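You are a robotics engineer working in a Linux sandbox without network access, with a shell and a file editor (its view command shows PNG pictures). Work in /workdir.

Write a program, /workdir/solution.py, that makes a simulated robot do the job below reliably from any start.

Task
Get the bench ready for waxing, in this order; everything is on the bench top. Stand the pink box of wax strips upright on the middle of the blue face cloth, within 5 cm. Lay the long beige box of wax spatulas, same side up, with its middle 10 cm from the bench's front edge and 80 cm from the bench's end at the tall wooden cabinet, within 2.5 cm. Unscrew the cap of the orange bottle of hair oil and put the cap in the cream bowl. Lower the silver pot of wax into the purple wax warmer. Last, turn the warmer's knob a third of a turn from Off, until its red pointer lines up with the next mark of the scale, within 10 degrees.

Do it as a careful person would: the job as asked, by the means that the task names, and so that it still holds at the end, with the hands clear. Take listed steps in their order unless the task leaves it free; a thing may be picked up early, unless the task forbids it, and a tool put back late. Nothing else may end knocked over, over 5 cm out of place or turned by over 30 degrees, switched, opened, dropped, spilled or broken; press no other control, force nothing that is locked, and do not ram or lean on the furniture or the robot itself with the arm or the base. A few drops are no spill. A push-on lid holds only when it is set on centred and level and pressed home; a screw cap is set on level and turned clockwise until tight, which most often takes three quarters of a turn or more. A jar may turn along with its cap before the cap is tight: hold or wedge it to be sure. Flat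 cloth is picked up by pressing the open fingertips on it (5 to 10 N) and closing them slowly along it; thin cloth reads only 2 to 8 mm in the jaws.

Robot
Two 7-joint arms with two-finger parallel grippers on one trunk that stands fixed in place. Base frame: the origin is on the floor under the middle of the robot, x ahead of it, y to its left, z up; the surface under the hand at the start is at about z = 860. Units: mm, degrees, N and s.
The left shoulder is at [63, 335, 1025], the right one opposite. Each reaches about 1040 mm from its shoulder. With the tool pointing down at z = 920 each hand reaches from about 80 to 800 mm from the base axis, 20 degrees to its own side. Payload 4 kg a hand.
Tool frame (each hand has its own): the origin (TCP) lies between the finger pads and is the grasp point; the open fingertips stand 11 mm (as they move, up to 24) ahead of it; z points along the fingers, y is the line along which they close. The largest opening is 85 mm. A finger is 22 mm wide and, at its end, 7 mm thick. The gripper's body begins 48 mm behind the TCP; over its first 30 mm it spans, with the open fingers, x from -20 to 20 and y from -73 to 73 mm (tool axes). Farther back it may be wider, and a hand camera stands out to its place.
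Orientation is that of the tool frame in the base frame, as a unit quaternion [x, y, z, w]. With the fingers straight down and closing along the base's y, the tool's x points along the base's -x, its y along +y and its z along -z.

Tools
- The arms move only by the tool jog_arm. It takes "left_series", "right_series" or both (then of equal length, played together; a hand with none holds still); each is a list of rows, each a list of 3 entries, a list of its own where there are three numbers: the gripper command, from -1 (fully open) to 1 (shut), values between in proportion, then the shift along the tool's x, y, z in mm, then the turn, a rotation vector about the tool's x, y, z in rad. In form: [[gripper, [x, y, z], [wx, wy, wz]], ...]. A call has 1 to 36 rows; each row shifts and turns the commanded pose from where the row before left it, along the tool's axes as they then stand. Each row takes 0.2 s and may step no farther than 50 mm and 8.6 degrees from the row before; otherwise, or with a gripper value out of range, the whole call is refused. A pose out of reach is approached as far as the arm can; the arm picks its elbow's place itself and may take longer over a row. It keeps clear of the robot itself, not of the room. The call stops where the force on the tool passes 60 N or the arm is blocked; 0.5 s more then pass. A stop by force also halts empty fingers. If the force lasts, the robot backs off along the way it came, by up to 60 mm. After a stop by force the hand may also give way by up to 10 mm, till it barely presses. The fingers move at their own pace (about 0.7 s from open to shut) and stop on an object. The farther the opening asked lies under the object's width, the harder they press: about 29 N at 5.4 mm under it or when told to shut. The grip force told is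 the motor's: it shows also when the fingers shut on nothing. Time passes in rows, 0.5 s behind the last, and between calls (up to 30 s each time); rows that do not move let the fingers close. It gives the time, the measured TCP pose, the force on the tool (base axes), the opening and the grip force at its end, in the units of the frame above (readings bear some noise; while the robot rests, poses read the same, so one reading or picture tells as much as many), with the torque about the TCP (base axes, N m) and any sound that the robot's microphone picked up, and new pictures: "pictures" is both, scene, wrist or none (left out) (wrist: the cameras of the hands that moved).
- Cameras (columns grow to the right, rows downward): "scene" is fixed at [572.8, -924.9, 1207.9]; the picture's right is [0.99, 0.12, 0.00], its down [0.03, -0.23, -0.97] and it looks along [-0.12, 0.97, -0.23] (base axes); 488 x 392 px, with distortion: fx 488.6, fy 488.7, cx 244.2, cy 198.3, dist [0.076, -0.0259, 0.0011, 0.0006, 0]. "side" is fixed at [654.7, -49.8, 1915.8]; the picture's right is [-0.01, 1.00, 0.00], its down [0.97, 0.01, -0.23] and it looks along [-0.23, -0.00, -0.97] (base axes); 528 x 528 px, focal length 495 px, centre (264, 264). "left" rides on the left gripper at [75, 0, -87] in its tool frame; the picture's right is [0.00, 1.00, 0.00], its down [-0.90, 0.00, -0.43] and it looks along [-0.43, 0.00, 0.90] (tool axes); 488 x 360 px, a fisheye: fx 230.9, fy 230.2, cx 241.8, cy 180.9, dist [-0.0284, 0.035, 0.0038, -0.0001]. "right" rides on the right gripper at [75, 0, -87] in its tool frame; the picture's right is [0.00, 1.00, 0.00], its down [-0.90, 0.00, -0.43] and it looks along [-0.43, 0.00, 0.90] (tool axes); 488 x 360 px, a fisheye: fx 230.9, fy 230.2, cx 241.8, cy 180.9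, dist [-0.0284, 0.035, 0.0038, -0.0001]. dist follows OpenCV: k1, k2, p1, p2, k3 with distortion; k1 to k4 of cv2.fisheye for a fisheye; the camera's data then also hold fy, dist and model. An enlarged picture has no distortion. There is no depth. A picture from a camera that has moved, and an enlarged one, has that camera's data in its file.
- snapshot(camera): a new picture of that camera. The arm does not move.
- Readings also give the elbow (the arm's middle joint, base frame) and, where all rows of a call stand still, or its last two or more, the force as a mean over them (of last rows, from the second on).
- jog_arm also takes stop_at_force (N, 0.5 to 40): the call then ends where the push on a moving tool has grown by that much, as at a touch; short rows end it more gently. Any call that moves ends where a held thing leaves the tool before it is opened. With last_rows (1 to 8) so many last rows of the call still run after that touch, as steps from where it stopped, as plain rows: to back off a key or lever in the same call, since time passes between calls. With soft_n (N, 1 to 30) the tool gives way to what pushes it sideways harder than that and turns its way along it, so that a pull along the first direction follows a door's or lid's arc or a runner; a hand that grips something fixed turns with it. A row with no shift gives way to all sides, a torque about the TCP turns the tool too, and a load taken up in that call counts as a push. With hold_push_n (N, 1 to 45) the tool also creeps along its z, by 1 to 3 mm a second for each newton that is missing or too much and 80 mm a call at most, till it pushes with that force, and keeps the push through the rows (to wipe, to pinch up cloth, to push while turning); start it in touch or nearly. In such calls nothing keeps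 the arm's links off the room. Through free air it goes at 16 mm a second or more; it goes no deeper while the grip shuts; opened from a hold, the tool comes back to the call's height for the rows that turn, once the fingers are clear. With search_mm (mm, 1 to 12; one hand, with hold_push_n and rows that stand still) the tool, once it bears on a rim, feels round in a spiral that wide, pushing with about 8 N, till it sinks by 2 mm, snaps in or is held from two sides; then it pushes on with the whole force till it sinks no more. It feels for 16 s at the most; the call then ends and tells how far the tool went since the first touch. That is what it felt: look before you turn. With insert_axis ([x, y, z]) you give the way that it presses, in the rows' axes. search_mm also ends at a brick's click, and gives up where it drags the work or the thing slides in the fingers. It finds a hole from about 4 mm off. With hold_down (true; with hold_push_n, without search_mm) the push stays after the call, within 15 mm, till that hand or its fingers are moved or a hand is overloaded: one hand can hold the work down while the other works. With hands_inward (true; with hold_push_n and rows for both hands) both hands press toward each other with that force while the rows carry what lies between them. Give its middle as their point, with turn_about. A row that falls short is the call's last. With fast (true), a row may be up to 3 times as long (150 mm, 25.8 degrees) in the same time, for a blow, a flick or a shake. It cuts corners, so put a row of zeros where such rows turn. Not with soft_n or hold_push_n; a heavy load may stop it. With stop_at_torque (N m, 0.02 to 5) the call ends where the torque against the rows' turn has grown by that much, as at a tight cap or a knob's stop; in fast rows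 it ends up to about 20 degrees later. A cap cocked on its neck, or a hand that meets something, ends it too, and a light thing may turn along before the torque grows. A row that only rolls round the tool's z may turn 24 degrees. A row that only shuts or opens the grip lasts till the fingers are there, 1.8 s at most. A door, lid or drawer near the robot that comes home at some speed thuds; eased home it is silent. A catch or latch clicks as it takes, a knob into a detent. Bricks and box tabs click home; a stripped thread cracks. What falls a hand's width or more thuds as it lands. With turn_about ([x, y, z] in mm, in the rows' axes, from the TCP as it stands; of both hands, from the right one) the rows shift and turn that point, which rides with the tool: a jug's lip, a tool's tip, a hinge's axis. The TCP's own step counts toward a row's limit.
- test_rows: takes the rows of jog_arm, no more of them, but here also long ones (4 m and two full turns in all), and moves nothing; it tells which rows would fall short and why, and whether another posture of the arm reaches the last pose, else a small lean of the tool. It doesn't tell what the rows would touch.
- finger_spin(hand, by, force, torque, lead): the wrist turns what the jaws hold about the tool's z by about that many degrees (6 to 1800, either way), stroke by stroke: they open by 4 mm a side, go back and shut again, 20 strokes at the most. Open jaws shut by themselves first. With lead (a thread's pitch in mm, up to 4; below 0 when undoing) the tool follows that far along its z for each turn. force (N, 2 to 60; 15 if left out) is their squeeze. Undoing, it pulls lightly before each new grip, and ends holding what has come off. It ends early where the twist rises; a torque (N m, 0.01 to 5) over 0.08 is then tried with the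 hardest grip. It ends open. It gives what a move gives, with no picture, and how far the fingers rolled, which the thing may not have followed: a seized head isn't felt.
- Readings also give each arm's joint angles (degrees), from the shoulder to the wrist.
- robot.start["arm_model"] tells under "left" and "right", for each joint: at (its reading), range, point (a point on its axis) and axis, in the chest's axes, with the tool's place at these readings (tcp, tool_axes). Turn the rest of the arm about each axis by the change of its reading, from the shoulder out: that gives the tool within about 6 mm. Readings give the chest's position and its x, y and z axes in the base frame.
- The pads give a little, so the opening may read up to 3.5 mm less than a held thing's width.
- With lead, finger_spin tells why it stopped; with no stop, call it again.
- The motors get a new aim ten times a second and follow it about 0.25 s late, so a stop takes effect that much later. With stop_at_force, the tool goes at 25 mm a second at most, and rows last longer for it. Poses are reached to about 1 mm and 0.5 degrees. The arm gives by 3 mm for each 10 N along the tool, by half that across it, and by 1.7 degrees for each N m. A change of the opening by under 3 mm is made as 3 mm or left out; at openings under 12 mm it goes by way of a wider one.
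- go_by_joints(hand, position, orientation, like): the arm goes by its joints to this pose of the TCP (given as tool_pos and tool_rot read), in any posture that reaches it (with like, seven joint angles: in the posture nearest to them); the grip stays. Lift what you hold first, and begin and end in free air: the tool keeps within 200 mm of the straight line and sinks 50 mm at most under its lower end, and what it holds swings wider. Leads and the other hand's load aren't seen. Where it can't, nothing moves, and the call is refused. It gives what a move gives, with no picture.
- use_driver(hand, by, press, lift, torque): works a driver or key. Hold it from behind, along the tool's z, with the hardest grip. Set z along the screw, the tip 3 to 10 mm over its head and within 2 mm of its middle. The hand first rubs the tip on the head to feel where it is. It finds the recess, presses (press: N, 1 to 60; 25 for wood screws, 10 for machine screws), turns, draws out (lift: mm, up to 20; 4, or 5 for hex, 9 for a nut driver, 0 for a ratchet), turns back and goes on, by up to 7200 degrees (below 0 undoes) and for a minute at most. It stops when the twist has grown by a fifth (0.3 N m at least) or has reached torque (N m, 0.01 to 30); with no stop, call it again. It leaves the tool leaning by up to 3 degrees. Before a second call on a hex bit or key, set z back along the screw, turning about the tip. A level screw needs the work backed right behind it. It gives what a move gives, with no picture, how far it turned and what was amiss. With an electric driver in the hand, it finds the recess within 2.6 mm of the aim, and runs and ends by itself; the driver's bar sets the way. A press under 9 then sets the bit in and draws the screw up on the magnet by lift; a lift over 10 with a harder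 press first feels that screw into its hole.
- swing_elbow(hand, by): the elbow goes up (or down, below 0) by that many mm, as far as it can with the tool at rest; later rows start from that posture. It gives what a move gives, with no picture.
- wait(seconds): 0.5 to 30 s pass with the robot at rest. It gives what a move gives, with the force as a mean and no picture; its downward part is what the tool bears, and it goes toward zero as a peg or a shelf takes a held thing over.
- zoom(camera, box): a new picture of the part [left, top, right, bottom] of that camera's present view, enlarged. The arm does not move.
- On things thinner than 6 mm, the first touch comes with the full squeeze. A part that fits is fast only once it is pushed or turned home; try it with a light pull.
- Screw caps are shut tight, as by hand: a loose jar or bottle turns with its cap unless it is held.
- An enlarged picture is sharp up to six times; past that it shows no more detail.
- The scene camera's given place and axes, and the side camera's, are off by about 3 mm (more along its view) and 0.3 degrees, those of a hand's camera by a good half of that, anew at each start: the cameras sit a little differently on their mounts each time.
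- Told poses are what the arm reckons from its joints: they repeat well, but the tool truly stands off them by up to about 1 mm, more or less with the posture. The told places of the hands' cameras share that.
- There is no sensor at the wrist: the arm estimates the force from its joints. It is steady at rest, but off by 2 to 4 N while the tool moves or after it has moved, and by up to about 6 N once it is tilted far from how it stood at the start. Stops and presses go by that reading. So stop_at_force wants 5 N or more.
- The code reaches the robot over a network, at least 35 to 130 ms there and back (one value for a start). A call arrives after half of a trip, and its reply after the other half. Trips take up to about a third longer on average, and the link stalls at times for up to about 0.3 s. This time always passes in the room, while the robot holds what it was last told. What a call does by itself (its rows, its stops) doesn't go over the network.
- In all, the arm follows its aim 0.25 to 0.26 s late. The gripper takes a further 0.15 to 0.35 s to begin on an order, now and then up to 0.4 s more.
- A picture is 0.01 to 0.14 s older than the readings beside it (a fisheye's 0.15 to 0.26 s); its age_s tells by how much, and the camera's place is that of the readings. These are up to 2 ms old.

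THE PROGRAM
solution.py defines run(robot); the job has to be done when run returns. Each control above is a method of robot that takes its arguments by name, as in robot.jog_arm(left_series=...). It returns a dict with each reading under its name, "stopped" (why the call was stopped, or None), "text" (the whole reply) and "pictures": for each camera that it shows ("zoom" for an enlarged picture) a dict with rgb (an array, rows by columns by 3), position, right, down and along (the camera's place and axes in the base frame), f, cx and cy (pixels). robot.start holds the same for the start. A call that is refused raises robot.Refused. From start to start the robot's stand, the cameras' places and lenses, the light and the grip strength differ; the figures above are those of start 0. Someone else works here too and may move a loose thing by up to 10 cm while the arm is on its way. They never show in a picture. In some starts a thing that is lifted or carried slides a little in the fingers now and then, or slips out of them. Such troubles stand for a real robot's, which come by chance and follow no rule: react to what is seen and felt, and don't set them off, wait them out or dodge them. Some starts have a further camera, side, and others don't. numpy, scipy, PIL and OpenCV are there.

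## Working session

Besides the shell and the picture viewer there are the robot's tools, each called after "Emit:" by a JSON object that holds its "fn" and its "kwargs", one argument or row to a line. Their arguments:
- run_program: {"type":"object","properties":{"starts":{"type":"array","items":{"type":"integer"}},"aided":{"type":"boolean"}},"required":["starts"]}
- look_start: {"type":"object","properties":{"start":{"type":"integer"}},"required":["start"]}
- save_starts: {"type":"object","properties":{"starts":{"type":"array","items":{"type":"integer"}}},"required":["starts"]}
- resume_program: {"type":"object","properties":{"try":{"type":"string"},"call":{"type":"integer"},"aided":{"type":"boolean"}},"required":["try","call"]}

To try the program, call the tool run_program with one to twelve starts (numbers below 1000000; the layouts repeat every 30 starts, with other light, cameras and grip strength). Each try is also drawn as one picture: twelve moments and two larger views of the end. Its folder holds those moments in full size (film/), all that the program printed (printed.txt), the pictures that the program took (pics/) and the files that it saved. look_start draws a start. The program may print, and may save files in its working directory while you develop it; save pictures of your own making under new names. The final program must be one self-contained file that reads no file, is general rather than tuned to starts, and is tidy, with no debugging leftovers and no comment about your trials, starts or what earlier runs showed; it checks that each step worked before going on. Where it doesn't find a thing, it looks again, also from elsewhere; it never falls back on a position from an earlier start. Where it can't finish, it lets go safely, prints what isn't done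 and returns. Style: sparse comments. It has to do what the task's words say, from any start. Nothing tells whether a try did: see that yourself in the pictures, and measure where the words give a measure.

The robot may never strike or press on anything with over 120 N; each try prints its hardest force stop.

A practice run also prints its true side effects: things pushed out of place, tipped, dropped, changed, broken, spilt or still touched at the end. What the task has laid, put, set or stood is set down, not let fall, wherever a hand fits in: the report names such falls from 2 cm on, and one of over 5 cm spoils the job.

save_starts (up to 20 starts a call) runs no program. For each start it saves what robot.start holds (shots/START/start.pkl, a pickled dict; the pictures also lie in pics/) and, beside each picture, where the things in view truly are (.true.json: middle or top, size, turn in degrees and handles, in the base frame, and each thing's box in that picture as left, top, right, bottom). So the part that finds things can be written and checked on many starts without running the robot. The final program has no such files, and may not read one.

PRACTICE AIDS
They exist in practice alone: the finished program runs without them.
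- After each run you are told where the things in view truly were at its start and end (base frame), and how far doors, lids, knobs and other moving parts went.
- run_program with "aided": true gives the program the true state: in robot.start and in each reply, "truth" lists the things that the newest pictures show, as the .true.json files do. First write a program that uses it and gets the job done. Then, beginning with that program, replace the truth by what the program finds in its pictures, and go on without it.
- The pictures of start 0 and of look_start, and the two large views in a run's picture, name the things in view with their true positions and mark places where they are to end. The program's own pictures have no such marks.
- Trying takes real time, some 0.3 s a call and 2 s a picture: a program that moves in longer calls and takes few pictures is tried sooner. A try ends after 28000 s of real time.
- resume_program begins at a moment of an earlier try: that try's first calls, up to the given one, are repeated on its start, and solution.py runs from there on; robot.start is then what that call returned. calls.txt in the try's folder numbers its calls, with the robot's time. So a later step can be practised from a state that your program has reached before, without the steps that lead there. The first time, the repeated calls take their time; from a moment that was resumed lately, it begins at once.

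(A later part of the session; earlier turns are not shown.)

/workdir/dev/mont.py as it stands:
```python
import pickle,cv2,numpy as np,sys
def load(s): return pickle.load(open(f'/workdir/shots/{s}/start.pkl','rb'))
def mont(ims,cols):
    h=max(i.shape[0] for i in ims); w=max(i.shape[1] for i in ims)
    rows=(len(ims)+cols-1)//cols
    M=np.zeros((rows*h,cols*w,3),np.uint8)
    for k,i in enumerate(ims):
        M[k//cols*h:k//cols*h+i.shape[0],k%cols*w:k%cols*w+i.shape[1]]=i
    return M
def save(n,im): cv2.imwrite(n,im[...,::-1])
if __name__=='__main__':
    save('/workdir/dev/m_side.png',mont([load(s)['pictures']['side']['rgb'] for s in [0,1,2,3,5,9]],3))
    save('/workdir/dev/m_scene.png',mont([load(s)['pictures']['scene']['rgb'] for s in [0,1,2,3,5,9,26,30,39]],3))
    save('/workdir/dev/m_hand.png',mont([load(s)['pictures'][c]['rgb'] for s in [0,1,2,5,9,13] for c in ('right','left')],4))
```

```bash
cd /workdir && cat src/b_view.py src/c_shapes.py src/z_hook.py mk.sh dev/faults1.py dev/vt2.py
```

```text
# ---------------------------------------------------------------- pictures

class View:
    """A hand camera's picture as log brightness and two log colour ratios, relative to the bench."""

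    def __init__(self, picture, tool=None, opening=85.0, shift=None, bench_tint=None):
        self.eye = np.array(picture["position"], float) + (0 if shift is None else tool[1] @ shift)
        u, _, v = np.linalg.svd(np.array([picture["right"], picture["down"], picture["along"]], float))
        self.axes = u @ v
        self.focal = np.array([picture["f"], picture.get("fy", picture["f"])])
        self.centre = np.array([picture["cx"], picture["cy"]]) - 0.5
        self.lens = np.array(picture["dist"], float) if picture.get("model") == "fisheye" else None
        rgb = cv2.GaussianBlur(np.asarray(picture["rgb"], np.float32), (0, 0), 0.7)
        self.size = np.array(rgb.shape[1::-1])
        log = np.log(rgb + 8)
        look = np.dstack([log[..., 1], log[..., 0] - log[..., 1], log[..., 2] - log[..., 1]])
        free = np.ones(rgb.shape[:2], bool) if tool is None else self._free_of_fingers(tool, opening)
        level = np.percentile(look[free, 0], 70)
        if bench_tint is None:
            bench_tint = np.median(look[free & (look[..., 0] > level - 0.15) & (rgb.max(2) < 250)], axis=0)[1:]
        self.bench_tint = bench_tint
        self.look = np.dstack([look - np.r_[level, bench_tint], rgb.max(2) / 255, free]).astype(np.float32)

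    def _free_of_fingers(self, tool, opening):
        free = np.ones(self.size[::-1], np.uint8)
        half = opening / 2
        tip = 25 - 13 * (opening / 85) ** 2.5
        parts = []
        for s in (-1, 1):
            parts.append([(x, s * y, z) for x in (-12, 12) for y, z in
                          ((half, tip), (half + 9, tip), (half + 16, tip - 30), (half, tip - 42))])
            parts.append([(x, s * y, z) for x in (-14, 19) for y, z in
                          ((half + 3, tip - 43), (half + 20, tip - 42), (half + 33, tip - 66), (62, -72), (6, -72))])
        parts.append([(x, y, z) for x in (-20, 33) for y in (-40, 40) for z in (-66, -75)])
        for part in parts:
            corners = tool[0] + np.array(part, float) @ tool[1].T
            mix = np.linspace(0, 1, 5)[:, None, None, None]
            points = self.project((mix * corners[:, None] + (1 - mix) * corners).reshape(-1, 3))
            cv2.fillConvexPoly(free, cv2.convexHull(np.clip(points, -3000, 3000).astype(np.int32)), 0)
        if self.lens is not None:
            rows, columns = np.indices(free.shape)
            free[np.hypot(columns - self.size[0] / 2, rows - self.size[1] / 2) > 0.505 * self.size[0]] = 0
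        return free > 0

    def project(self, points):
        q = (np.asarray(points, float) - self.eye) @ self.axes.T
        if self.lens is None:
            return q[..., :2] / np.maximum(q[..., 2:], 1.0) * self.focal + self.centre
        r = np.hypot(q[..., 0], q[..., 1]) + 1e-9
        angle = np.minimum(np.arctan2(r, q[..., 2]), 1.6)
        bent = angle * np.polyval(np.r_[self.lens[::-1], 1], angle ** 2)
        return q[..., :2] * (bent / r)[..., None] * self.focal + self.centre

    def pixels(self, uv):
        """The three channels and the exposure at these pixels, and whether each is in sight."""
        flat = uv.reshape(-1, 2).astype(np.float32)
        padded = np.resize(flat, (len(flat) // 1000 + 1, 1000, 2))
        values = cv2.remap(self.look, padded, None, cv2.INTER_LINEAR).reshape(-1, 5)[:len(flat)]
        values = values.reshape(*uv.shape[:-1], 5)
        return values[..., :4], values[..., 4] > 0.99

    def at(self, points):
        return self.pixels(self.project(points))


# ---------------------------------------------------------------- shapes
# A pose is (x, y, z, yaw, pitch, roll) of the middle of a thing's top. An outline is a list of
# (short pieces of edge, tint): the tint says how the picture changes on crossing the edge from
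# its right to its left, seen from the camera; ANY takes every kind of change.

ANY, DARK = (0, 0, 0), (-1, 0, 0)
ORANGE, YELLOW, PURPLE, BLUE = (0, 1, -1), (0, 0.5, -1.5), (0, 1, 2), (0, -3, 1.5)


def pose_at(p, height, yaw=0.0):
    return np.r_[above(p, height), yaw, 0.0, 0.0]


def turn_of(pose):
    return Rotation.from_euler("ZYX", pose[3:], degrees=True).as_matrix()


def placed(points, pose):
    return np.asarray(points, float) @ turn_of(pose).T + pose[:3]


def line(p, q, piece=16.0):
    p, q = np.array(p, float), np.array(q, float)
    count = max(1, round(np.linalg.norm(q - p) / piece))
    return p + ((np.arange(count * 6) + 0.5) / (count * 6)).reshape(count, 6, 1) * (q - p)


def ring(radius, z, count=20):
    angle = (np.arange(count * 6) + 0.5).reshape(count, 6) * np.pi / (3 * count)
    return np.stack([radius * np.cos(angle), radius * np.sin(angle), np.full(angle.shape, float(z))], -1)


def silhouette(profile, eye, count=20):
    """The outline of a convex turned shape, given as (radius, z) pairs."""
    points = np.concatenate([ring(r, z, 10).reshape(-1, 3) for r, z in profile])
    ahead = points.mean(0) - eye
    right = np.cross(ahead, [0.01, 0.02, 1])
    right /= np.linalg.norm(right)
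    up = np.cross(right, ahead) / np.linalg.norm(ahead)
    depth = np.maximum((points - eye) @ ahead / (ahead @ ahead), 0.1)
    flat = np.stack([(points - eye) @ right, (points - eye) @ up], -1) / depth[:, None]
    hull = ConvexHull(flat).vertices
    hull = np.r_[hull, hull[0]]
    length = np.r_[0, np.cumsum(np.linalg.norm(np.diff(flat[hull], axis=0), axis=1))]
    steps = np.linspace(0, length[-1], count * 6, endpoint=False)
    return np.stack([np.interp(steps, length, points[hull, k]) for k in range(3)], -1).reshape(count, 6, 3)


def inside(pieces, radius, eye):
    """Those pieces below an opening at z = 0 that show through it."""
    middle = pieces.mean(1)
    crossing = middle + (eye - middle) * (middle[:, 2:] / (middle[:, 2:] - max(eye[2], 1.0)))
    return pieces[np.linalg.norm(crossing[:, :2], axis=1) < radius - 1.5]


def block(low, high, eye, piece=16.0):
    """The edges of a block that the camera sees."""
    ends = np.array([low, high], float)
    shows = np.array([eye < ends[0], eye > ends[1]])
    pieces = []
    for k, m, n in ((0, 1, 2), (1, 2, 0), (2, 0, 1)):
        for i, j in np.ndindex(2, 2):
            if shows[i, m] or shows[j, n]:
                edge = ends.copy()
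                edge[:, m], edge[:, n] = ends[i, m], ends[j, n]
                pieces.append(line(*edge, piece))
    return np.concatenate(pieces)


def loop(corners, piece=16.0):
    return np.concatenate([line(p, q, piece) for p, q in zip(corners, corners[1:] + corners[:1])])


def fit(views, outline, pose, span, rounds=(1.0, 0.35, 0.12)):
    """Moves the pose within `span` until the outline lies on edges.

    Gives the pose and the mean strength, 0 to 1, of the edges in sight."""
    pose, span = np.array(pose, float), np.array(span, float)
    free = np.flatnonzero(span)
    dice = np.random.default_rng(0)
    strength = 0.0
    for shrink in rounds:
        tables, slopes, total = [], [], 0
        for view in views:
            parts = outline((view.eye - pose[:3]) @ turn_of(pose))
            points = np.concatenate([p for p, _ in parts])
            tints = np.concatenate([np.tile(t, (len(p), 1)) for p, t in parts]).astype(np.float32)
            uv = view.project(placed(points, pose))
            along = np.gradient(uv, axis=1)
            normal = along[..., ::-1] * [1, -1] / (np.linalg.norm(along, axis=-1, keepdims=True) + 1e-9)
            slope = np.stack([((view.project(placed(points, pose + 0.1 * shrink * span * np.eye(6)[i])) - uv)
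                               * normal).sum(-1).mean(-1) * 10 for i in free], -1)
            scale = max(1.0, np.median(np.linalg.norm(slope, axis=1)) / 8)
            shifts = np.arange(-104, 105) * 0.25 * scale
            values, seen = view.pixels(uv[:, :, None] + normal[:, :, None] * shifts[:, None])
            seen = (seen[:, :, 8:] & seen[:, :, :-8]).mean(1) > 0.9
            change = (values[:, :, 8:, :3] - values[:, :, :-8, :3]).mean(1)
            edge = np.where(tints.any(1)[:, None], np.maximum((change * tints[:, None]).sum(-1), 0),
                            np.linalg.norm(change * np.float32([1, 3, 3]), axis=-1))
            table = np.where(seen, edge / (edge + 0.08), 0.3)
            keep = seen[:, 100]
            tables.append(table[keep])
            slopes.append(slope[keep] / (0.25 * scale))
            total += len(points)
        table, slope = np.concatenate(tables), np.concatenate(slopes)
        if len(table) < max(6, 0.2 * total / len(views)):
            return pose, 0.0
        best = np.zeros(len(free))
        for width, count in ((1.0, 1500 * len(free)), (0.25, 1000), (0.07, 500)):
            tries = np.vstack([best, best + width * dice.uniform(-1, 1, (count, len(free)))])
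            where = np.clip(np.rint(tries @ slope.T).astype(int) + 100, 0, 200)
            scores = table[np.arange(len(table)), where].mean(1)
            winner = (scores - 0.004 * shrink * np.abs(tries).sum(1)).argmax()
            best, strength = tries[winner], scores[winner]
        pose[free] += best * shrink * span[free]
    return pose, float(strength)


def finger_outline(eye):
    corners = np.array([(11, 49.5, -26), (11, 42.5, -26), (11, 49.5, 9.6), (11, 42.5, 9.6), (-11, 42.5, 9.6),
                        (-11, 42.5, -26)])
    return [(line(corners[i] * (1, s, 1), corners[j] * (1, s, 1), 4.0), ANY)
            for s in (-1, 1) for i, j in ((0, 1), (0, 2), (2, 3), (3, 4), (4, 5))]


def camera_shift(picture, tool):
    """How far a hand camera stands off its told place, in tool axes, from the fully open fingers."""
    told = np.r_[tool[0], Rotation.from_matrix(tool[1]).as_euler("ZYX", degrees=True)]
    seen, strength = fit([View(picture)], finger_outline, told, [6, 6, 7, 0, 0, 0])
    return (told - seen)[:3] @ tool[1] if strength > 0.7 else np.zeros(3)




# ================================================================ development hook
import pickle as _pk, sys as _sys, traceback as _tb, time as _time
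np.set_printoptions(suppress=True, precision=1, linewidth=200)
_LOG = open("log.txt", "w")
_T = {}
_S = {"n": 0, "t": 0}
_NAMES = {"box of wax strips": "wax strips box", "box of wax spatulas": "wax spatulas box", "face cloth": "face cloth",
          "bottle": "hair oil bottle", "bowl": "lather bowl", "wax pot": "wax pot", "wax warmer": "wax warmer"}
def _log(*a): print(f"{_S['t']:.0f}", *a, file=_LOG, flush=True)
_print = print
def print(*a, **k):
    if "file" in k: return _print(*a, **k)
    _log("PRINT", *a); _print(*a)
def _where():
    f = _sys._getframe(2); out = []
    while f and len(out) < 3:
        n = f.f_code.co_name
        if n not in ("run", "insist", "_look", "_find", "_judge", "_jog", "follow", "move", "shift_by", "travel", "call", "<genexpr>", "<listcomp>", "_run") and f.f_globals is globals(): out.append(n)
        f = f.f_back
    return "<".join(out)
def _truth(name):
    t = _T.get(_NAMES.get(name))
    if not t: return None
    p = np.array(t.get("centre") or t["top"], float)
    if name == "wax pot": p = p + 17 * toward(t["yaw"] + 90)
    if name == "wax warmer" and "centre" in t: p = p + 3 * toward(t["yaw"] + 90)
    return p, t.get("yaw"), t.get("tilt")
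_KEYS = {0: [456.7, 52.4, 1152.1, 387.0, -248.8, 1152.3], 1: [370.3, 68.3, 1152.0, 392.5, -240.0, 1173.6], 2: [346.2, 147.8, 1223.2, 401.0, -225.3, 1152.3], 3: [354.7, 124.3, 1152.1, 331.8, -176.9, 1208.8], 4: [367.9, 79.4, 1151.9, 311.6, -209.8, 1233.5], 5: [363.3, 98.9, 1151.7, 304.2, -221.8, 1237.2], 6: [346.2, 147.5, 1178.0, 349.8, -137.6, 1221.3], 7: [368.8, 73.9, 1151.9, 310.2, -213.2, 1204.3], 8: [360.6, 106.6, 1152.1, 355.4, -292.0, 1183.3], 9: [373.0, 49.3, 1217.9, 393.1, -239.6, 1152.4], 10: [346.6, 146.0, 1179.8, 357.1, -119.3, 1152.0], 11: [364.2, 92.5, 1152.0, 418.3, -191.3, 1152.5], 12: [370.0, 66.3, 1152.0, 399.2, -228.6, 1179.6], 13: [455.6, 59.3, 1151.2, 428.8, -334.3, 1152.7], 14: [350.8, 135.5, 1200.7, 348.8, -140.8, 1181.1], 15: [362.7, 100.9, 1151.6, 402.2, -221.7, 1151.8], 16: [371.8, 59.0, 1152.1, 382.9, -255.8, 1151.7], 17: [354.0, 127.3, 1151.4, 327.8, -184.2, 1202.8], 18: [356.6, 119.9, 1200.6, 386.7, -249.4, 1180.0], 19: [356.4, 121.0, 1176.5, 405.5, -218.6, 1151.8], 20: [353.2, 129.4, 1195.5, 415.7, -196.9, 1152.4], 21: [354.6, 126.9, 1151.8, 353.9, -126.8, 1152.2], 22: [356.5, 119.2, 1200.6, 410.0, -209.0, 1152.5], 23: [357.9, 116.9, 1152.1, 406.8, -215.8, 1152.1], 24: [365.5, 88.6, 1201.8, 400.5, -226.1, 1152.3], 25: [334.9, 169.0, 1229.6, 403.0, -221.4, 1151.6], 26: [360.8, 104.7, 1151.5, 324.8, -189.0, 1212.0], 27: [337.0, 167.1, 1197.0, 353.5, -128.3, 1152.1], 28: [363.0, 99.3, 1152.1, 382.8, -254.7, 1199.5], 29: [366.0, 87.7, 1152.0, 378.5, -261.3, 1188.1], 30: [371.5, 58.7, 1152.1, 291.9, -237.1, 1227.9], 31: [362.7, 101.3, 1151.9, 365.5, -279.5, 1193.4], 32: [344.9, 151.0, 1207.5, 356.9, -118.9, 1152.0], 33: [355.9, 122.7, 1179.2, 337.6, -166.5, 1216.4], 34: [368.7, 71.8, 1152.1, 295.9, -231.5, 1226.1], 35: [369.7, 68.3, 1152.0, 295.1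, -233.3, 1243.6], 36: [350.5, 135.2, 1189.1, 345.2, -149.4, 1211.3], 37: [367.3, 78.5, 1152.0, 411.5, -205.1, 1152.6], 38: [371.9, 58.6, 1152.1, 363.2, -281.2, 1208.2], 39: [357.5, 117.0, 1152.3, 406.6, -213.5, 1151.9]}
_FAULTS = {}
#FAULTS
class _Robot:
    def __init__(s, r):
        key = np.r_[r.start["left_tool_pos"], r.start["right_tool_pos"]]
        s.number = min(_KEYS, key=lambda i: np.abs(key - _KEYS[i]).max())
        s.faults = list(_FAULTS.get(s.number, [])) if np.abs(key - _KEYS[s.number]).max() < 0.3 else []
        s.count = {}
        s._r = r; s.start = r.start; s.Refused = r.Refused; s.upd(r.start)
    def upd(s, reply):
        _S["t"] = reply.get("t", _S["t"])
        for t in reply.get("truth") or []:
            o = _T.get(t["name"]); _T[t["name"]] = t
            if o and "centre" in o and "centre" in t and "roller" not in t["name"] and np.linalg.norm(np.subtract(o["centre"], t["centre"])) > 3:
                _log("   TRUTH", t["name"], o["centre"], "->", t["centre"], t.get("yaw"), t.get("tilt"))
    def __getattr__(s, n):
        def call(**k):
            r = getattr(s._r, n)(**k); s.upd(r)
            if n == "jog_arm" and s.faults:
                pat, nth, step = s.faults[0]; key = [x for x in k if x.endswith("series")][0]
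                if _where().startswith(pat):
                    s.count[pat] = s.count.get(pat, 0) + 1
                    if s.count[pat] == nth:
                        s.faults.pop(0); s.count = {}; g = k[key][-1][0]
                        R = Rotation.from_quat(r[key[:-6] + "tool_rot"]).as_matrix()
                        s._r.jog_arm(**{key: [[g, (R.T @ np.array(step) / 8).tolist(), [0, 0, 0]]] * 8})
                        s._r.jog_arm(**{key: [[g - 0.95, [0, 0, 0], [0, 0, 0]]]})
                        r = s._r.jog_arm(**{key: [[g, [0, 0, 0], [0, 0, 0]]]}); s.upd(r)
                        r["stopped"] = "INJECTED: the held thing left the tool"; _log("INJECTED")
            if n in ("snapshot", "zoom"): _S["pic"] = list(r["pictures"].values())[0]
            else:
                h = k.get("hand") or ("left" if "left_series" in k else "right")
                extra = [l[:160] for l in r["text"].split("\n") if not l.startswith(("t:", "left", "right", "chest"))]
                _log(_where(), h[0], np.array(r[h + "_tool_pos"]), "F", np.array(r[h + "_wrist_force"]), "w", r[h + "_grip_width"], r[h + "_finger_force"], "J", np.round(r[h + "_joint angles"]).astype(int), *extra)
            return r
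        return call
_look0 = Hand.look
def _look(self, at=None, radius=0.0):
    v = _look0(self, at, radius); _S["n"] += 1; w = _where()
    _pk.dump({"pic": _S["pic"], "T": dict(_T), "where": w, "hand": self.name, "shift": self.shift, "tint": self.bench_tint,
              "state": {k: x for k, x in self.readings.items() if k not in ("pictures", "truth", "arm_model")}}, open(f"v{_S['n']:03d}.pkl", "wb"))
    _log(f"  look v{_S['n']:03d}", self.name[0], w)
    return v
Hand.look = _look
def _report(tag, th, pose, score):
    t = _truth(th.name)
    _log("   ", tag, th.name, pose, f"score {score:.2f}", *([] if t is None else ["ERR", (pose[:3] - t[0])[:2], "z", t[0][2], "yaw", t[1], "tilt", t[2]]))
_find0, _judge0 = Thing.find, Thing.judge
def _find(self, views, near, vacant):
    _S["in"] = []; r = _find0(self, views, near, vacant); res = [x for x in _S["in"] if vacant(x[0])]; _S["in"] = None
    if res: _report("find" if r is not None else "NOTFOUND", self, *max(res, key=lambda x: x[1]))
    return r
def _judge(self, views, pose, span=None):
    r = _judge0(self, views, pose, span)
    if _S.get("in") is None: _report("judge", self, *r)
    else: _S["in"].append(r)
    return r
Thing.find, Thing.judge = _find, _judge
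def _wrap(name, owner=None):
    f = getattr(owner, name) if owner else globals()[name]
    def g(*a, **k):
        r = f(*a, **k); _log("   ", name, r, _T.get("wax warmer dial", {}).get("now") if name == "read_knob" else ""); return r
    setattr(owner, name, g) if owner else globals().__setitem__(name, g)
_wrap("read_knob", Warmer); _wrap("handle", Pot); _wrap("bench_edge"); _wrap("loose_cap")
_run = run
def run(robot):
    try: _run(_Robot(robot))
    except Exception: _log(_tb.format_exc()); _print("CRASH", _tb.format_exc()[-400:])
#!/bin/bash
cd /workdir
if [ "$1" = final ]; then cat src/[a-f]_*.py > solution.py
else cat src/[a-z]_*.py > solution.py; [ -n "$1" ] && sed -i "/^#FAULTS/r $1" solution.py; fi
python3 -m py_compile solution.py && wc -l solution.py
_FAULTS = {20: [("unscrew<attempt", 3, (0, 0, 0))], 21: [("unscrew<attempt", 5, (0, 0, 0))], 22: [("unscrew<attempt", 4, (60, 0, -30))],
           23: [("unscrew<attempt", 4, (50, -50, -60))], 24: [("unscrew<attempt", 4, (8, -8, 0))], 25: [("attempt<lower_pot", 2, (40, 0, -60))]}
import sys,glob,pickle,os,time
sys.path.insert(0,'/workdir/dev')
exec(open('/workdir/dev/vt.py').read())
def loadv(f):
    D=pickle.load(open(f,'rb')); S=D['state']; p=D['pic']; h=D['hand']
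    tool=(np.array(S[h+'_tool_pos']),Rotation.from_quat(S[h+'_tool_rot']).as_matrix())
    v=View(p,tool,S[h+'_grip_width'],D['shift'],D['tint'])
    v.rgb=p['rgb']; v.T=D['T']; v.tool=tool; v.S=S; v.name=f.split('/')[-2]+' '+f.split('/')[-1][:-4]; v.hand=h; v.where=D['where']
    return v
def logged(pattern,runs='/workdir/runs/00[89]*'):
    """views whose following log line matches"""
    import re
    for d in sorted(glob.glob(runs)):
        L=open(d+'/log.txt').read().split('\n')
        for i,l in enumerate(L[:-1]):
            m=re.search(r'look (v\d+)',l)
            if m and re.search(pattern,l+' | '+L[i+1]): yield f'{d}/{m.group(1)}.pkl',L[i+1]
```

```bash
cd /workdir && cat src/d_things.py
```

```text
# ---------------------------------------------------------------- things

# Ranges of log(red / green) and log(blue / green), the bench being (0, 0).
COLOURS = {
    "pink": (-0.03, 0.25, 0.015, 0.18),
    "beige": (-0.04, 0.16, -0.22, -0.015),
    "blue": (-0.42, -0.11, 0.05, 0.26),
    "orange": (0.22, 0.80, -1.70, -0.50),
    "amber": (0.14, 0.90, -1.70, -0.13),
    "yellow": (0.07, 0.34, -0.90, -0.30),
    "purple": (0.08, 0.48, 0.17, 0.70),
    "white": (-0.08, 0.16, -0.10, 0.20),
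    "bench": (-0.12, 0.09, -0.12, 0.15),
    "red": (0.45, 3.0, -0.50, 0.50),
}


def coloured(look, colour):
    a0, a1, b0, b1 = COLOURS[colour]
    return (look[..., 1] > a0) & (look[..., 1] < a1) & (look[..., 2] > b0) & (look[..., 2] < b1)


def share(views, points, colour):
    """The share of these points, of those in sight and not burnt out, that has the colour."""
    hits = count = 0
    for view in views:
        look, seen = view.at(points)
        usable = seen & (look[..., 3] < 0.985)
        burnt = (seen & ~usable).sum()
        hits += (coloured(look, colour) & usable).sum() + 0.12 * burnt
        count += usable.sum() + 0.2 * burnt
    return hits / max(count, 0.1 * np.size(points) / 3)


def patch(*axes):
    return np.stack(np.meshgrid(*axes, indexing="ij"), -1).reshape(-1, 3).astype(float)


def rings(*circles):
    return np.concatenate([ring(r, z, 4).reshape(-1, 3) for r, z in circles])


def weights(region):
    return region / max(region.sum(), 1)


class Thing:
    """`clues` and `pattern` find likely places in a plan view at the height of the top;
    `outline` and `likeness` settle the pose and judge it."""

    yaws, step, size, tries, span, farthest = [0.0], 3.0, 80, 3, (9, 9, 0, 0, 0, 0), 830

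    def clues(self, look, seen):
        return [np.where(seen, coloured(look, self.colour), 0.3)]

    def candidates(self, view, centre, reach):
        offsets = [np.arange(-r - self.size, r + self.size, self.step) for r in reach]
        plan = patch(centre[0] + offsets[0], centre[1] + offsets[1], [BENCH + self.height])
        plan = plan.reshape(len(offsets[0]), -1, 3)
        clues = [np.float32(clue) for clue in self.clues(*view.at(plan))]
        edge = int(self.size / self.step)
        x, y = np.mgrid[-edge:edge + 1, -edge:edge + 1] * self.step
        scores = []
        for yaw in self.yaws:
            c, s, _ = toward(yaw)
            kernels = self.pattern(c * x + s * y, c * y - s * x)
            scores.append(sum(cv2.filter2D(clue, -1, np.float32(k)) for clue, k in zip(clues, kernels)))
        scores = np.array(scores)[:, edge:-edge, edge:-edge]
        plan, best, poses = plan[edge:-edge, edge:-edge], scores.max(0), []
        for _ in range(self.tries):
            i = np.unravel_index(best.argmax(), best.shape)
            poses.append(pose_at(plan[i], self.height, self.yaws[scores[:, i[0], i[1]].argmax()]))
            best[np.linalg.norm(plan - plan[i], axis=-1) < max(15, 0.35 * self.size)] = -9
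        return poses

    def judge(self, views, pose, span=None):
        pose, strength = fit(views, self.outline, pose, self.span if span is None else span)
        return pose, strength * self.likeness(views, pose)

    def find(self, views, near, vacant):
        """The vacant pose that fits best, near a given one or anywhere in reach; None if none fits well."""
        centre, reach = ((560, 0), (400, 700)) if near is None else (near, (130, 130))
        poses = [pose for view in views for pose in self.candidates(view, centre, reach)]
        if near is not None:
            poses.append(pose_at(near, self.height, near[3]))
        results = [self.judge(views, pose) for pose in poses if apart(pose, (0, 0)) < self.farthest]
        pose, score = max((r for r in results if vacant(r[0])), key=lambda r: r[1], default=(None, 0.0))
        return pose if score > (0.5 if near is None else 0.33) else None


class Carton(Thing):
    """A box with a line of print along the middle of its top."""

    yaws, step, span, tries = np.arange(0.0, 180, 6), 2.0, (7, 7, 0, 7, 0, 0), 6

    def __init__(self, name, colour, length, width, height, label, bite, lift):
        self.name, self.colour, self.length, self.width, self.height = name, colour, length, width, height
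        self.label = np.array(label) / 2
        self.size, self.girth = length / 2 + 6, (length / 2 - width / 3, width / 2)
        self.bite, self.lift = bite, lift

    def clues(self, look, seen):
        ink = cv2.morphologyEx(np.ascontiguousarray(look[..., 0]), cv2.MORPH_BLACKHAT, np.ones((9, 9), np.uint8))
        return [np.where(seen, np.minimum(ink, 0.25), 0.04),
                seen * (coloured(look, self.colour) + 4 * np.clip(look[..., 0] + 0.8, -0.5, 0))]

    def pattern(self, x, y):
        band = (abs(x) < self.label[0]) & (abs(y) < self.label[1])
        margin = (abs(x) < self.length / 2 - 2) & (abs(y) < self.width / 2 - 3)
        margin &= (abs(x) > self.label[0] + 3) | (abs(y) > self.label[1] + 3)
        return [weights(band) - 1.5 * weights(margin), 0.05 * weights(margin)]

    def outline(self, eye):
        x, y = self.label
        half = np.array([self.length / 2, self.width / 2, 0])
        return [(block(-half - self.height * UP, half, eye, self.width / 2.5), ANY),
                (loop([(x, y, 0), (-x, y, 0), (-x, -y, 0), (x, -y, 0)], 25.0), DARK)]

    def likeness(self, views, pose):
        x, y = self.label
        end = (x + self.length / 2) / 2
        along = np.r_[np.linspace(-x, x, 72), np.linspace(-1.5, 1.5, 12) + end, np.linspace(-1.5, 1.5, 12) - end]
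        across = np.r_[np.linspace(-0.7, 0.7, 5) * y, np.array([-1, 1]) * (y + self.width / 2) / 2]
        top = placed(patch(along, across, [0]), pose).reshape(8, 12, 7, 3)
        marks = []
        for view in views:
            look, seen = view.at(top)
            shade, grain = look[..., 0].mean(1), np.abs(np.diff(look[..., 0], axis=1)).mean(1)
            ink = np.maximum(shade[:, 5:].min(1) - shade[:, :5].mean(1), grain[:, :5].mean(1) - grain[:, 5:].max(1))
            right = np.clip(np.r_[ink[:6] / 0.15, 1.5 - ink[6:] / 0.12], 0, 1)
            marks += list(right[seen.all((1, 2))])
        sides = patch(np.linspace(-0.45, 0.45, 9) * self.length, np.array([-0.35, 0.35]) * self.width,
                      np.linspace(-0.9, 0, 5) * self.height)
        colour = share(views, placed(sides, pose), self.colour)
        return (sum(marks) / max(len(marks), 4)) ** 2 * min(1, 0.3 + 1.4 * colour)


class Cloth(Thing):
    name, colour, height, half = "face cloth", "blue", 4, 152
    yaws, step, size, tries, span = np.arange(0.0, 90, 7.5), 6.0, 240, 2, (20, 20, 0, 6, 0, 0)

    def pattern(self, x, y):
        out = np.maximum(abs(x), abs(y)) - self.half
        return [weights(out < 0) - 0.5 * weights((out > 4) & (out < 24))]

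    def outline(self, eye):
        h = self.half
        return [(loop([(h, h, 0), (-h, h, 0), (-h, -h, 0), (h, -h, 0)], 30.0), BLUE)]

    def likeness(self, views, pose):
        spread = np.linspace(-0.9, 0.9, 12) * self.half
        return share(views, placed(patch(spread, spread, [0]), pose), self.colour)


class Bottle(Thing):
    name, colour, height, tries, span = "bottle", "amber", 165, 5, (14, 14, 0, 0, 0, 0)
    girth = 0, 19

    def candidates(self, view, centre, reach):
        """Places where an upright line runs through orange."""
        plan = patch(*[c + np.arange(-r, r, 4.0) for c, r in zip(centre, reach)], [BENCH])
        score = 0
        for height, weight in [(h, 1) for h in np.linspace(10, 160, 11)] + [(185, -2), (205, -2), (-45, -2)]:
            look, seen = view.at(plan + height * UP)
            score = score + weight * np.where(seen, coloured(look, self.colour), 0.3)
        score = cv2.GaussianBlur(score.reshape(len(np.unique(plan[:, 0])), -1), (0, 0), 2.5).ravel()
        poses = []
        for _ in range(self.tries):
            poses.append(pose_at(plan[score.argmax()], self.height))
            score[np.linalg.norm(plan[:, :2] - poses[-1][:2], axis=1) < 12] = -9
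        return poses

    def outline(self, eye):
        body = silhouette([(16.5, -165), (18.4, -160), (18.4, -55), (16.5, -42), (13, -30)], eye, 24)
        cap = silhouette([(14, -20), (14, -1), (13, 0)], eye, 12)
        return [(body, ORANGE), (cap, ORANGE)] + [(ring(13.5, 0, 10), ANY)] * bool(eye[2] > 10)

    def likeness(self, views, pose):
        body = share(views, placed(rings(*[(8, z) for z in range(-150, -9, 20)]), pose), self.colour)
        return body * (0.5 + 0.5 * share(views, placed(rings((6, -12), (6, -40)), pose), "orange"))


class Bowl(Thing):
    name, colour, height, radius = "bowl", "beige", 46, 46.7
    step, size, tries, span, girth = 2.0, 64, 6, (8, 8, 0, 0, 0, 0), (0, 48)

    def clues(self, look, seen):
        change = np.gradient(look[..., :3] * [1, 3, 3], axis=(0, 1))
        xx, xy, yy = [(change[i] * change[j]).sum(-1) for i, j in ((0, 0), (0, 1), (1, 1))]
        scale = seen / (xx + yy + 0.001)
        return [(xx - yy) * scale, 2 * xy * scale, seen & coloured(look, self.colour)]

    def pattern(self, x, y):
        r, angle = np.hypot(x, y), 2 * np.arctan2(y, x)
        rim = weights(abs(r - self.radius) < 3)
        return [rim * np.cos(angle), rim * np.sin(angle), 0.4 * weights(r < 42) - 0.2 * weights(abs(r - 57) < 5)]

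    def outline(self, eye):
        return [(silhouette([(23, -46), (42, -25), (self.radius, -3)], eye), ANY), (ring(self.radius - 0.5, -1), ANY)]

    def likeness(self, views, pose):
        mouth = placed(rings((12, 0), (24, 0), (34, 0), (41, 0)), pose)
        return share(views, mouth, self.colour) + min(0.3, share(views, mouth, "orange"))


class Pot(Thing):
    name, colour, height, radius, size = "wax pot", "yellow", 58, 47.7, 72
    girth = 0, 55

    def pattern(self, x, y):
        r = np.hypot(x, y)
        return [weights(r < 46) - weights((r > 52) & (r < 70))]

    def outline(self, eye):
        return [(ring(self.radius, 0.5, 24), YELLOW), (inside(ring(45.4, -18.7), self.radius, eye), ANY)]

    def likeness(self, views, pose):
        around = share(views, placed(rings((58, 0), (66, 0)), pose), self.colour)
        return share(views, placed(rings((12, 0), (26, 0), (38, 0)), pose), self.colour) * (1 - around)

    def handle(self, views, pose):
        """The bearing of the black handle, or None if it does not show."""
        bearings = np.arange(0.0, 360, 3)
        points = pose[:3] + np.array([[r * toward(b) - 3 * UP for r in (58, 65, 72, 79)] for b in bearings])
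        best, where = 0.5, None
        for view in views:
            look, seen = view.at(points)
            shade = np.where(seen, np.where(look[..., 2] > -0.25, look[..., 0], 0), np.nan).mean(1)
            dip = np.nan_to_num(np.fmax(np.roll(shade, 5), np.roll(shade, -5)) - shade) * (shade < -0.9)
            dip = (dip + np.roll(dip, 1) + np.roll(dip, -1)) / 3
            if dip.max() > best:
                best, where = dip.max(), bearings[dip.argmax()]
        return where


class Warmer(Thing):
    """Its x axis runs along the knob's axis, from the panel to the back."""

    name, colour, height, well = "wax warmer", "purple", 102, 55.5
    step, size, tries, span, girth, farthest = 3.0, 100, 6, (12, 12, 0, 10, 0, 0), (15, 82), 1000
    knob = np.array([-94.0, 0.0, -67.0])

    def clues(self, look, seen):
        purple = seen & coloured(look, self.colour)
        return [purple, np.clip(look[..., 0], -1.6, -0.5) * seen]

    def pattern(self, x, y):
        r = np.hypot(x, y)
        rim = weights((r > 58) & (r < 70))
        return [rim - 0.8 * weights((r > 78) & (r < 96)), 0.7 * (rim - weights((r > 42) & (r < 53)))]

    def judge(self, views, pose, span=None):
        front = [view for view in views if self.shows_panel((view.eye - pose[:3]) @ turn_of(pose))]
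        if front and span is None:
            yaws = np.arange(-60.0, 61, 5)
            marks = [self.panel(front, np.r_[pose[:3], yaw, 0, 0]) - abs(yaw - pose[3]) / 500 for yaw in yaws]
            pose = np.r_[pose[:3], yaws[np.argmax(marks)], 0, 0]
        return super().judge(views, pose, np.multiply(self.span if span is None else span, [1, 1, 1, bool(front), 1, 1]))

    @staticmethod
    def shows_panel(eye):
        return np.hypot(eye[0], eye[1]) > 150

    def panel(self, views, pose):
        def wall(ys):
            return placed(patch([-82], ys, [-38, -50, -62]), pose)
        return share(views, wall(np.linspace(-30, 30, 7)), "white") + share(views, wall([-45, 45]), self.colour)

    def outline(self, eye):
        parts = [(silhouette([(76, -101), (79, -82), (78, -50), (74, -7), (68, 0)], eye, 26), PURPLE)]
        if eye[2] > 20:
            parts += [(ring(self.well, 0), ANY), (inside(ring(53.8, -42), self.well, eye), ANY)]
        if self.shows_panel(eye):
            parts += [(block((-86, -35.5, -98), (-77, 35.5, -33), eye), ANY)]
        return parts

    def likeness(self, views, pose):
        return share(views, placed(rings((65, -5), (69, -14)), pose), self.colour)

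    def read_knob(self, view, knob, yaw):
        """The knob's middle and its pointer's angle, clockwise from upright; None if it does not show."""
        axis, right = toward(yaw), toward(yaw - 90)
        rise, side = np.mgrid[-80:81, -80:81] * 0.25
        look, seen = view.at(knob - 6 * axis + side[..., None] * right + rise[..., None] * UP)
        _, labels, stats, _ = cv2.connectedComponentsWithStats(np.uint8(seen & coloured(look, "red")))
        if len(stats) < 2 or not 10 < stats[1:, 4].max() / 16 < 40:
            return None
        pointer = labels == 1 + stats[1:, 4].argmax()
        spots = np.c_[rise[pointer], side[pointer]]
        middle = spots.mean(0)
        way = np.linalg.svd(spots - middle, full_matrices=False)[2][0]
        way *= np.sign(way @ middle)
        hub = middle - 6.9 * way
        return knob + hub[0] * UP + hub[1] * right, wrap(bearing(way), 120)


def loose_cap(views, bottle, near=None):
    """Where a small orange thing lies on the bench that is not a part of the bottle, or None."""
    centre, reach = ((500, -100), (330, 700)) if near is None else (near, (110, 110))
    xs, ys = [np.arange(c - r, c + r, 1.5) for c, r in zip(centre, reach)]
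    plan = patch(xs, ys, [BENCH + 12]).reshape(len(xs), -1, 3)
    for view in views:
        look, seen = view.at(plan)
        ray = view.eye - plan
        along = np.sum((bottle[:2] - plan[..., :2]) * ray[..., :2], -1) / (np.sum(ray[..., :2] ** 2, -1) + 1)
        closest = plan + np.clip(along, 0, BOTTLE.height / ray[..., 2])[..., None] * ray
        hidden = np.linalg.norm(closest[..., :2] - bottle[:2], axis=-1) < 23
        _, labels, stats, _ = cv2.connectedComponentsWithStats(np.uint8(seen & ~hidden & coloured(look, "amber")))
        for i in np.flatnonzero((stats[:, 4] * 2.25 > 400) & (stats[:, 2:4].max(1) * 1.5 < 62)):
            blob = labels == i
            whole = seen[cv2.dilate(np.uint8(blob), np.ones((5, 5))) > 0].all()
            if whole and coloured(look[blob], "orange").mean() > 0.5:
                return plan[blob].mean(0)
    return None


def bench_edge(views, outward, slack, depths, stretch):
    """The longest straight line, within `slack` degrees, where the bench gives way to something darker.

    Gives its outward bearing and its distance from the robot's axis that way, or None."""
    plan = patch(np.arange(*depths, 2.0), np.arange(*stretch, 4.0), [BENCH]) @ spin(UP, outward).T
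    plan = plan.reshape(-1, len(np.arange(*stretch, 4.0)), 3)
    spots = []
    for view in views:
        look, seen = view.at(plan)
        shade = look[..., 0]
        bench = seen & coloured(look, "bench") & (shade > -0.9)
        inner = np.all([np.roll(bench, k, 0) for k in range(3, 14)], 0)
        outer = np.roll(seen & (look[..., 1] > -0.1) & (shade < np.roll(shade, 8, 0) - 0.15), -5, 0)
        light = np.exp(shade)
        drop = np.roll(light, 1, 0) - np.roll(light, -1, 0)
        crest = (drop >= np.roll(drop, 1, 0)) & (drop > np.roll(drop, -1, 0)) & (drop > 0.05)
        spots.append(plan[13:-5][(inner & outer & crest)[13:-5]])
    spots = np.concatenate(spots)
    best = 0, None, None
    for angle in outward + np.arange(-slack, slack + 0.1, 0.25):
        depth = np.sort(spots @ toward(angle))
        if len(depth):
            count = np.searchsorted(depth, depth + 5) - np.arange(len(depth))
            best = max(best, (count.max(), angle, np.median(depth[count.argmax():][:count.max()])), key=lambda b: b[0])
    return best[1:] if best[0] >= 22 * len(views) ** 0.5 else None


STRIPS = Carton("box of wax strips", "pink", 90, 30, 150, (74, 8.5), bite=24, lift=46)
SPATULAS = Carton("box of wax spatulas", "beige", 155, 45, 50, (126, 12), bite=15, lift=24)
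CLOTH, BOTTLE, BOWL, POT, WARMER = Cloth(), Bottle(), Bowl(), Pot(), Warmer()
```

```bash
cd /workdir && cat dev/vt.py; ls runs | tail -20; grep -n "read_knob\|look v0[45]" runs/010_start25/log.txt | tail -40
```

```text
import sys,glob,pickle,os,time
sys.path.insert(0,'/workdir/dev')
for f in sorted(glob.glob('/workdir/src/[a-d]_*.py')): exec(compile(open(f).read(),f,'exec'))
from mont import mont
np.set_printoptions(suppress=True,precision=2,linewidth=200)
_t={}; _s={}; CAL=True
def load(d,n):
    D=pickle.load(open(f'{d}/{n}.pkl','rb')); S=D['state']; p=D['pic']
    h=min((LEFT,RIGHT),key=lambda h:abs(np.linalg.norm(np.subtract(S[h+'_tool_pos'],p['position']))-115))
    tool=(np.array(S[h+'_tool_pos']),Rotation.from_quat(S[h+'_tool_rot']).as_matrix())
    key=(d,h); sv='survey'+h[0].upper()
    if key not in _t and n!=sv and os.path.exists(f'{d}/{sv}.pkl'): load(d,sv)
    if key not in _s: _s[key]=camera_shift(p,tool) if CAL else np.zeros(3)
    v=View(p,tool,S[h+'_grip_width'],_s[key],_t.get(key)); _t.setdefault(key,v.bench_tint)
    v.rgb=p['rgb']; v.T=D.get('T'); v.tool=tool; v.S=S; v.name=os.path.basename(d)+' '+n; v.hand=h
    if v.T and 'grooming bench front' in v.T: v.off=np.array(v.T['grooming bench front']['top'])-[345,-470,860]
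    return v
def bgr(v,k=1):
    im=v.rgb[...,::-1].copy()
    if k!=1: im=cv2.resize(im,None,fx=k,fy=k,interpolation=cv2.INTER_CUBIC)
    cv2.putText(im,v.name,(3,12),0,0.45,(0,255,0),1); return im
def dots(im,v,P,col=(0,255,0),k=1):
    for u in v.project(np.reshape(P,(-1,3))):
        u=(u+.5)*k-.5
        if 0<=u[0]<im.shape[1]-1 and 0<=u[1]<im.shape[0]-1: im[int(round(u[1])),int(round(u[0]))]=col
def show(ims,cols,n='m'): cv2.imwrite(f'/workdir/dev/{n}.png',mont(ims,cols))
RUNS=sorted(glob.glob('/workdir/runs/007*'))
def draw(v,outline,pose,k=2,im=None,col=(0,255,0)):
    im=bgr(v,k) if im is None else im
    for p,t in outline((v.eye-pose[:3])@turn_of(pose)): dots(im,v,placed(p,pose),col,k)
    return im
def crop(im,v,P,k,half=200):
    u=(v.project(P[:3])*k).astype(int); im=cv2.copyMakeBorder(im,half,half,half,half,0); u=np.clip(u,0,[im.shape[1]-2*half,im.shape[0]-2*half])
    im=im[u[1]:u[1]+2*half,u[0]:u[0]+2*half].copy(); cv2.putText(im,v.name[4:],(3,12),0,0.45,(0,255,0),1); return im
008_start9
009_start10
009_start11
009_start12
009_start13
009_start14
009_start15
009_start16
009_start17
009_start18
009_start19
010_start10
010_start11
010_start15
010_start20
010_start21
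010_start22
010_start23
010_start24
010_start25
189:262   look v040 r take_pot<attempt<lower_pot
192:265   look v041 r take_pot<attempt<lower_pot
196:268   look v042 r take_pot<attempt<lower_pot
201:271   look v043 r pot_in_hand<attempt<lower_pot
207:276   look v044 r pot_in_hand<attempt<lower_pot
213:281   look v045 r pot_in_hand<attempt<lower_pot
220:289   look v046 r see_from<attempt<lower_pot
222:289   look v047 r attempt<lower_pot
225:291   look v048 r see_from<attempt<turn_knob
230:300   look v049 r attempt<turn_knob
233:303   look v050 r read<attempt<turn_knob
234:303     read_knob (array([758.2,  59.4, 894.5]), np.float64(0.6018320319111723)) 0.0
240:313   look v051 r read<attempt<turn_knob
241:313     read_knob (array([758.2,  60.6, 894.1]), np.float64(40.0395511747781)) 40.7
246:321   look v052 r read<attempt<turn_knob
247:321     read_knob None 79.8
253:331   look v053 r see_from<attempt<turn_knob
258:341   look v054 r attempt<turn_knob
261:343   look v055 r read<attempt<turn_knob
262:343     read_knob (array([758.5,  61.1, 893.8]), np.float64(80.46277226735492)) 79.8
268:353   look v056 r read<attempt<turn_knob
269:353     read_knob None 119.5
275:363   look v057 r see_from<attempt<turn_knob
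280:372   look v058 r attempt<turn_knob
283:374   look v059 r read<attempt<turn_knob
284:374     read_knob (array([757.9,  61.9, 894.3]), np.float64(119.67023322124419)) 119.5
289:378     read_knob (array([757.8,  62.7, 894.3]), np.float64(119.34976474390137)) 119.5
```

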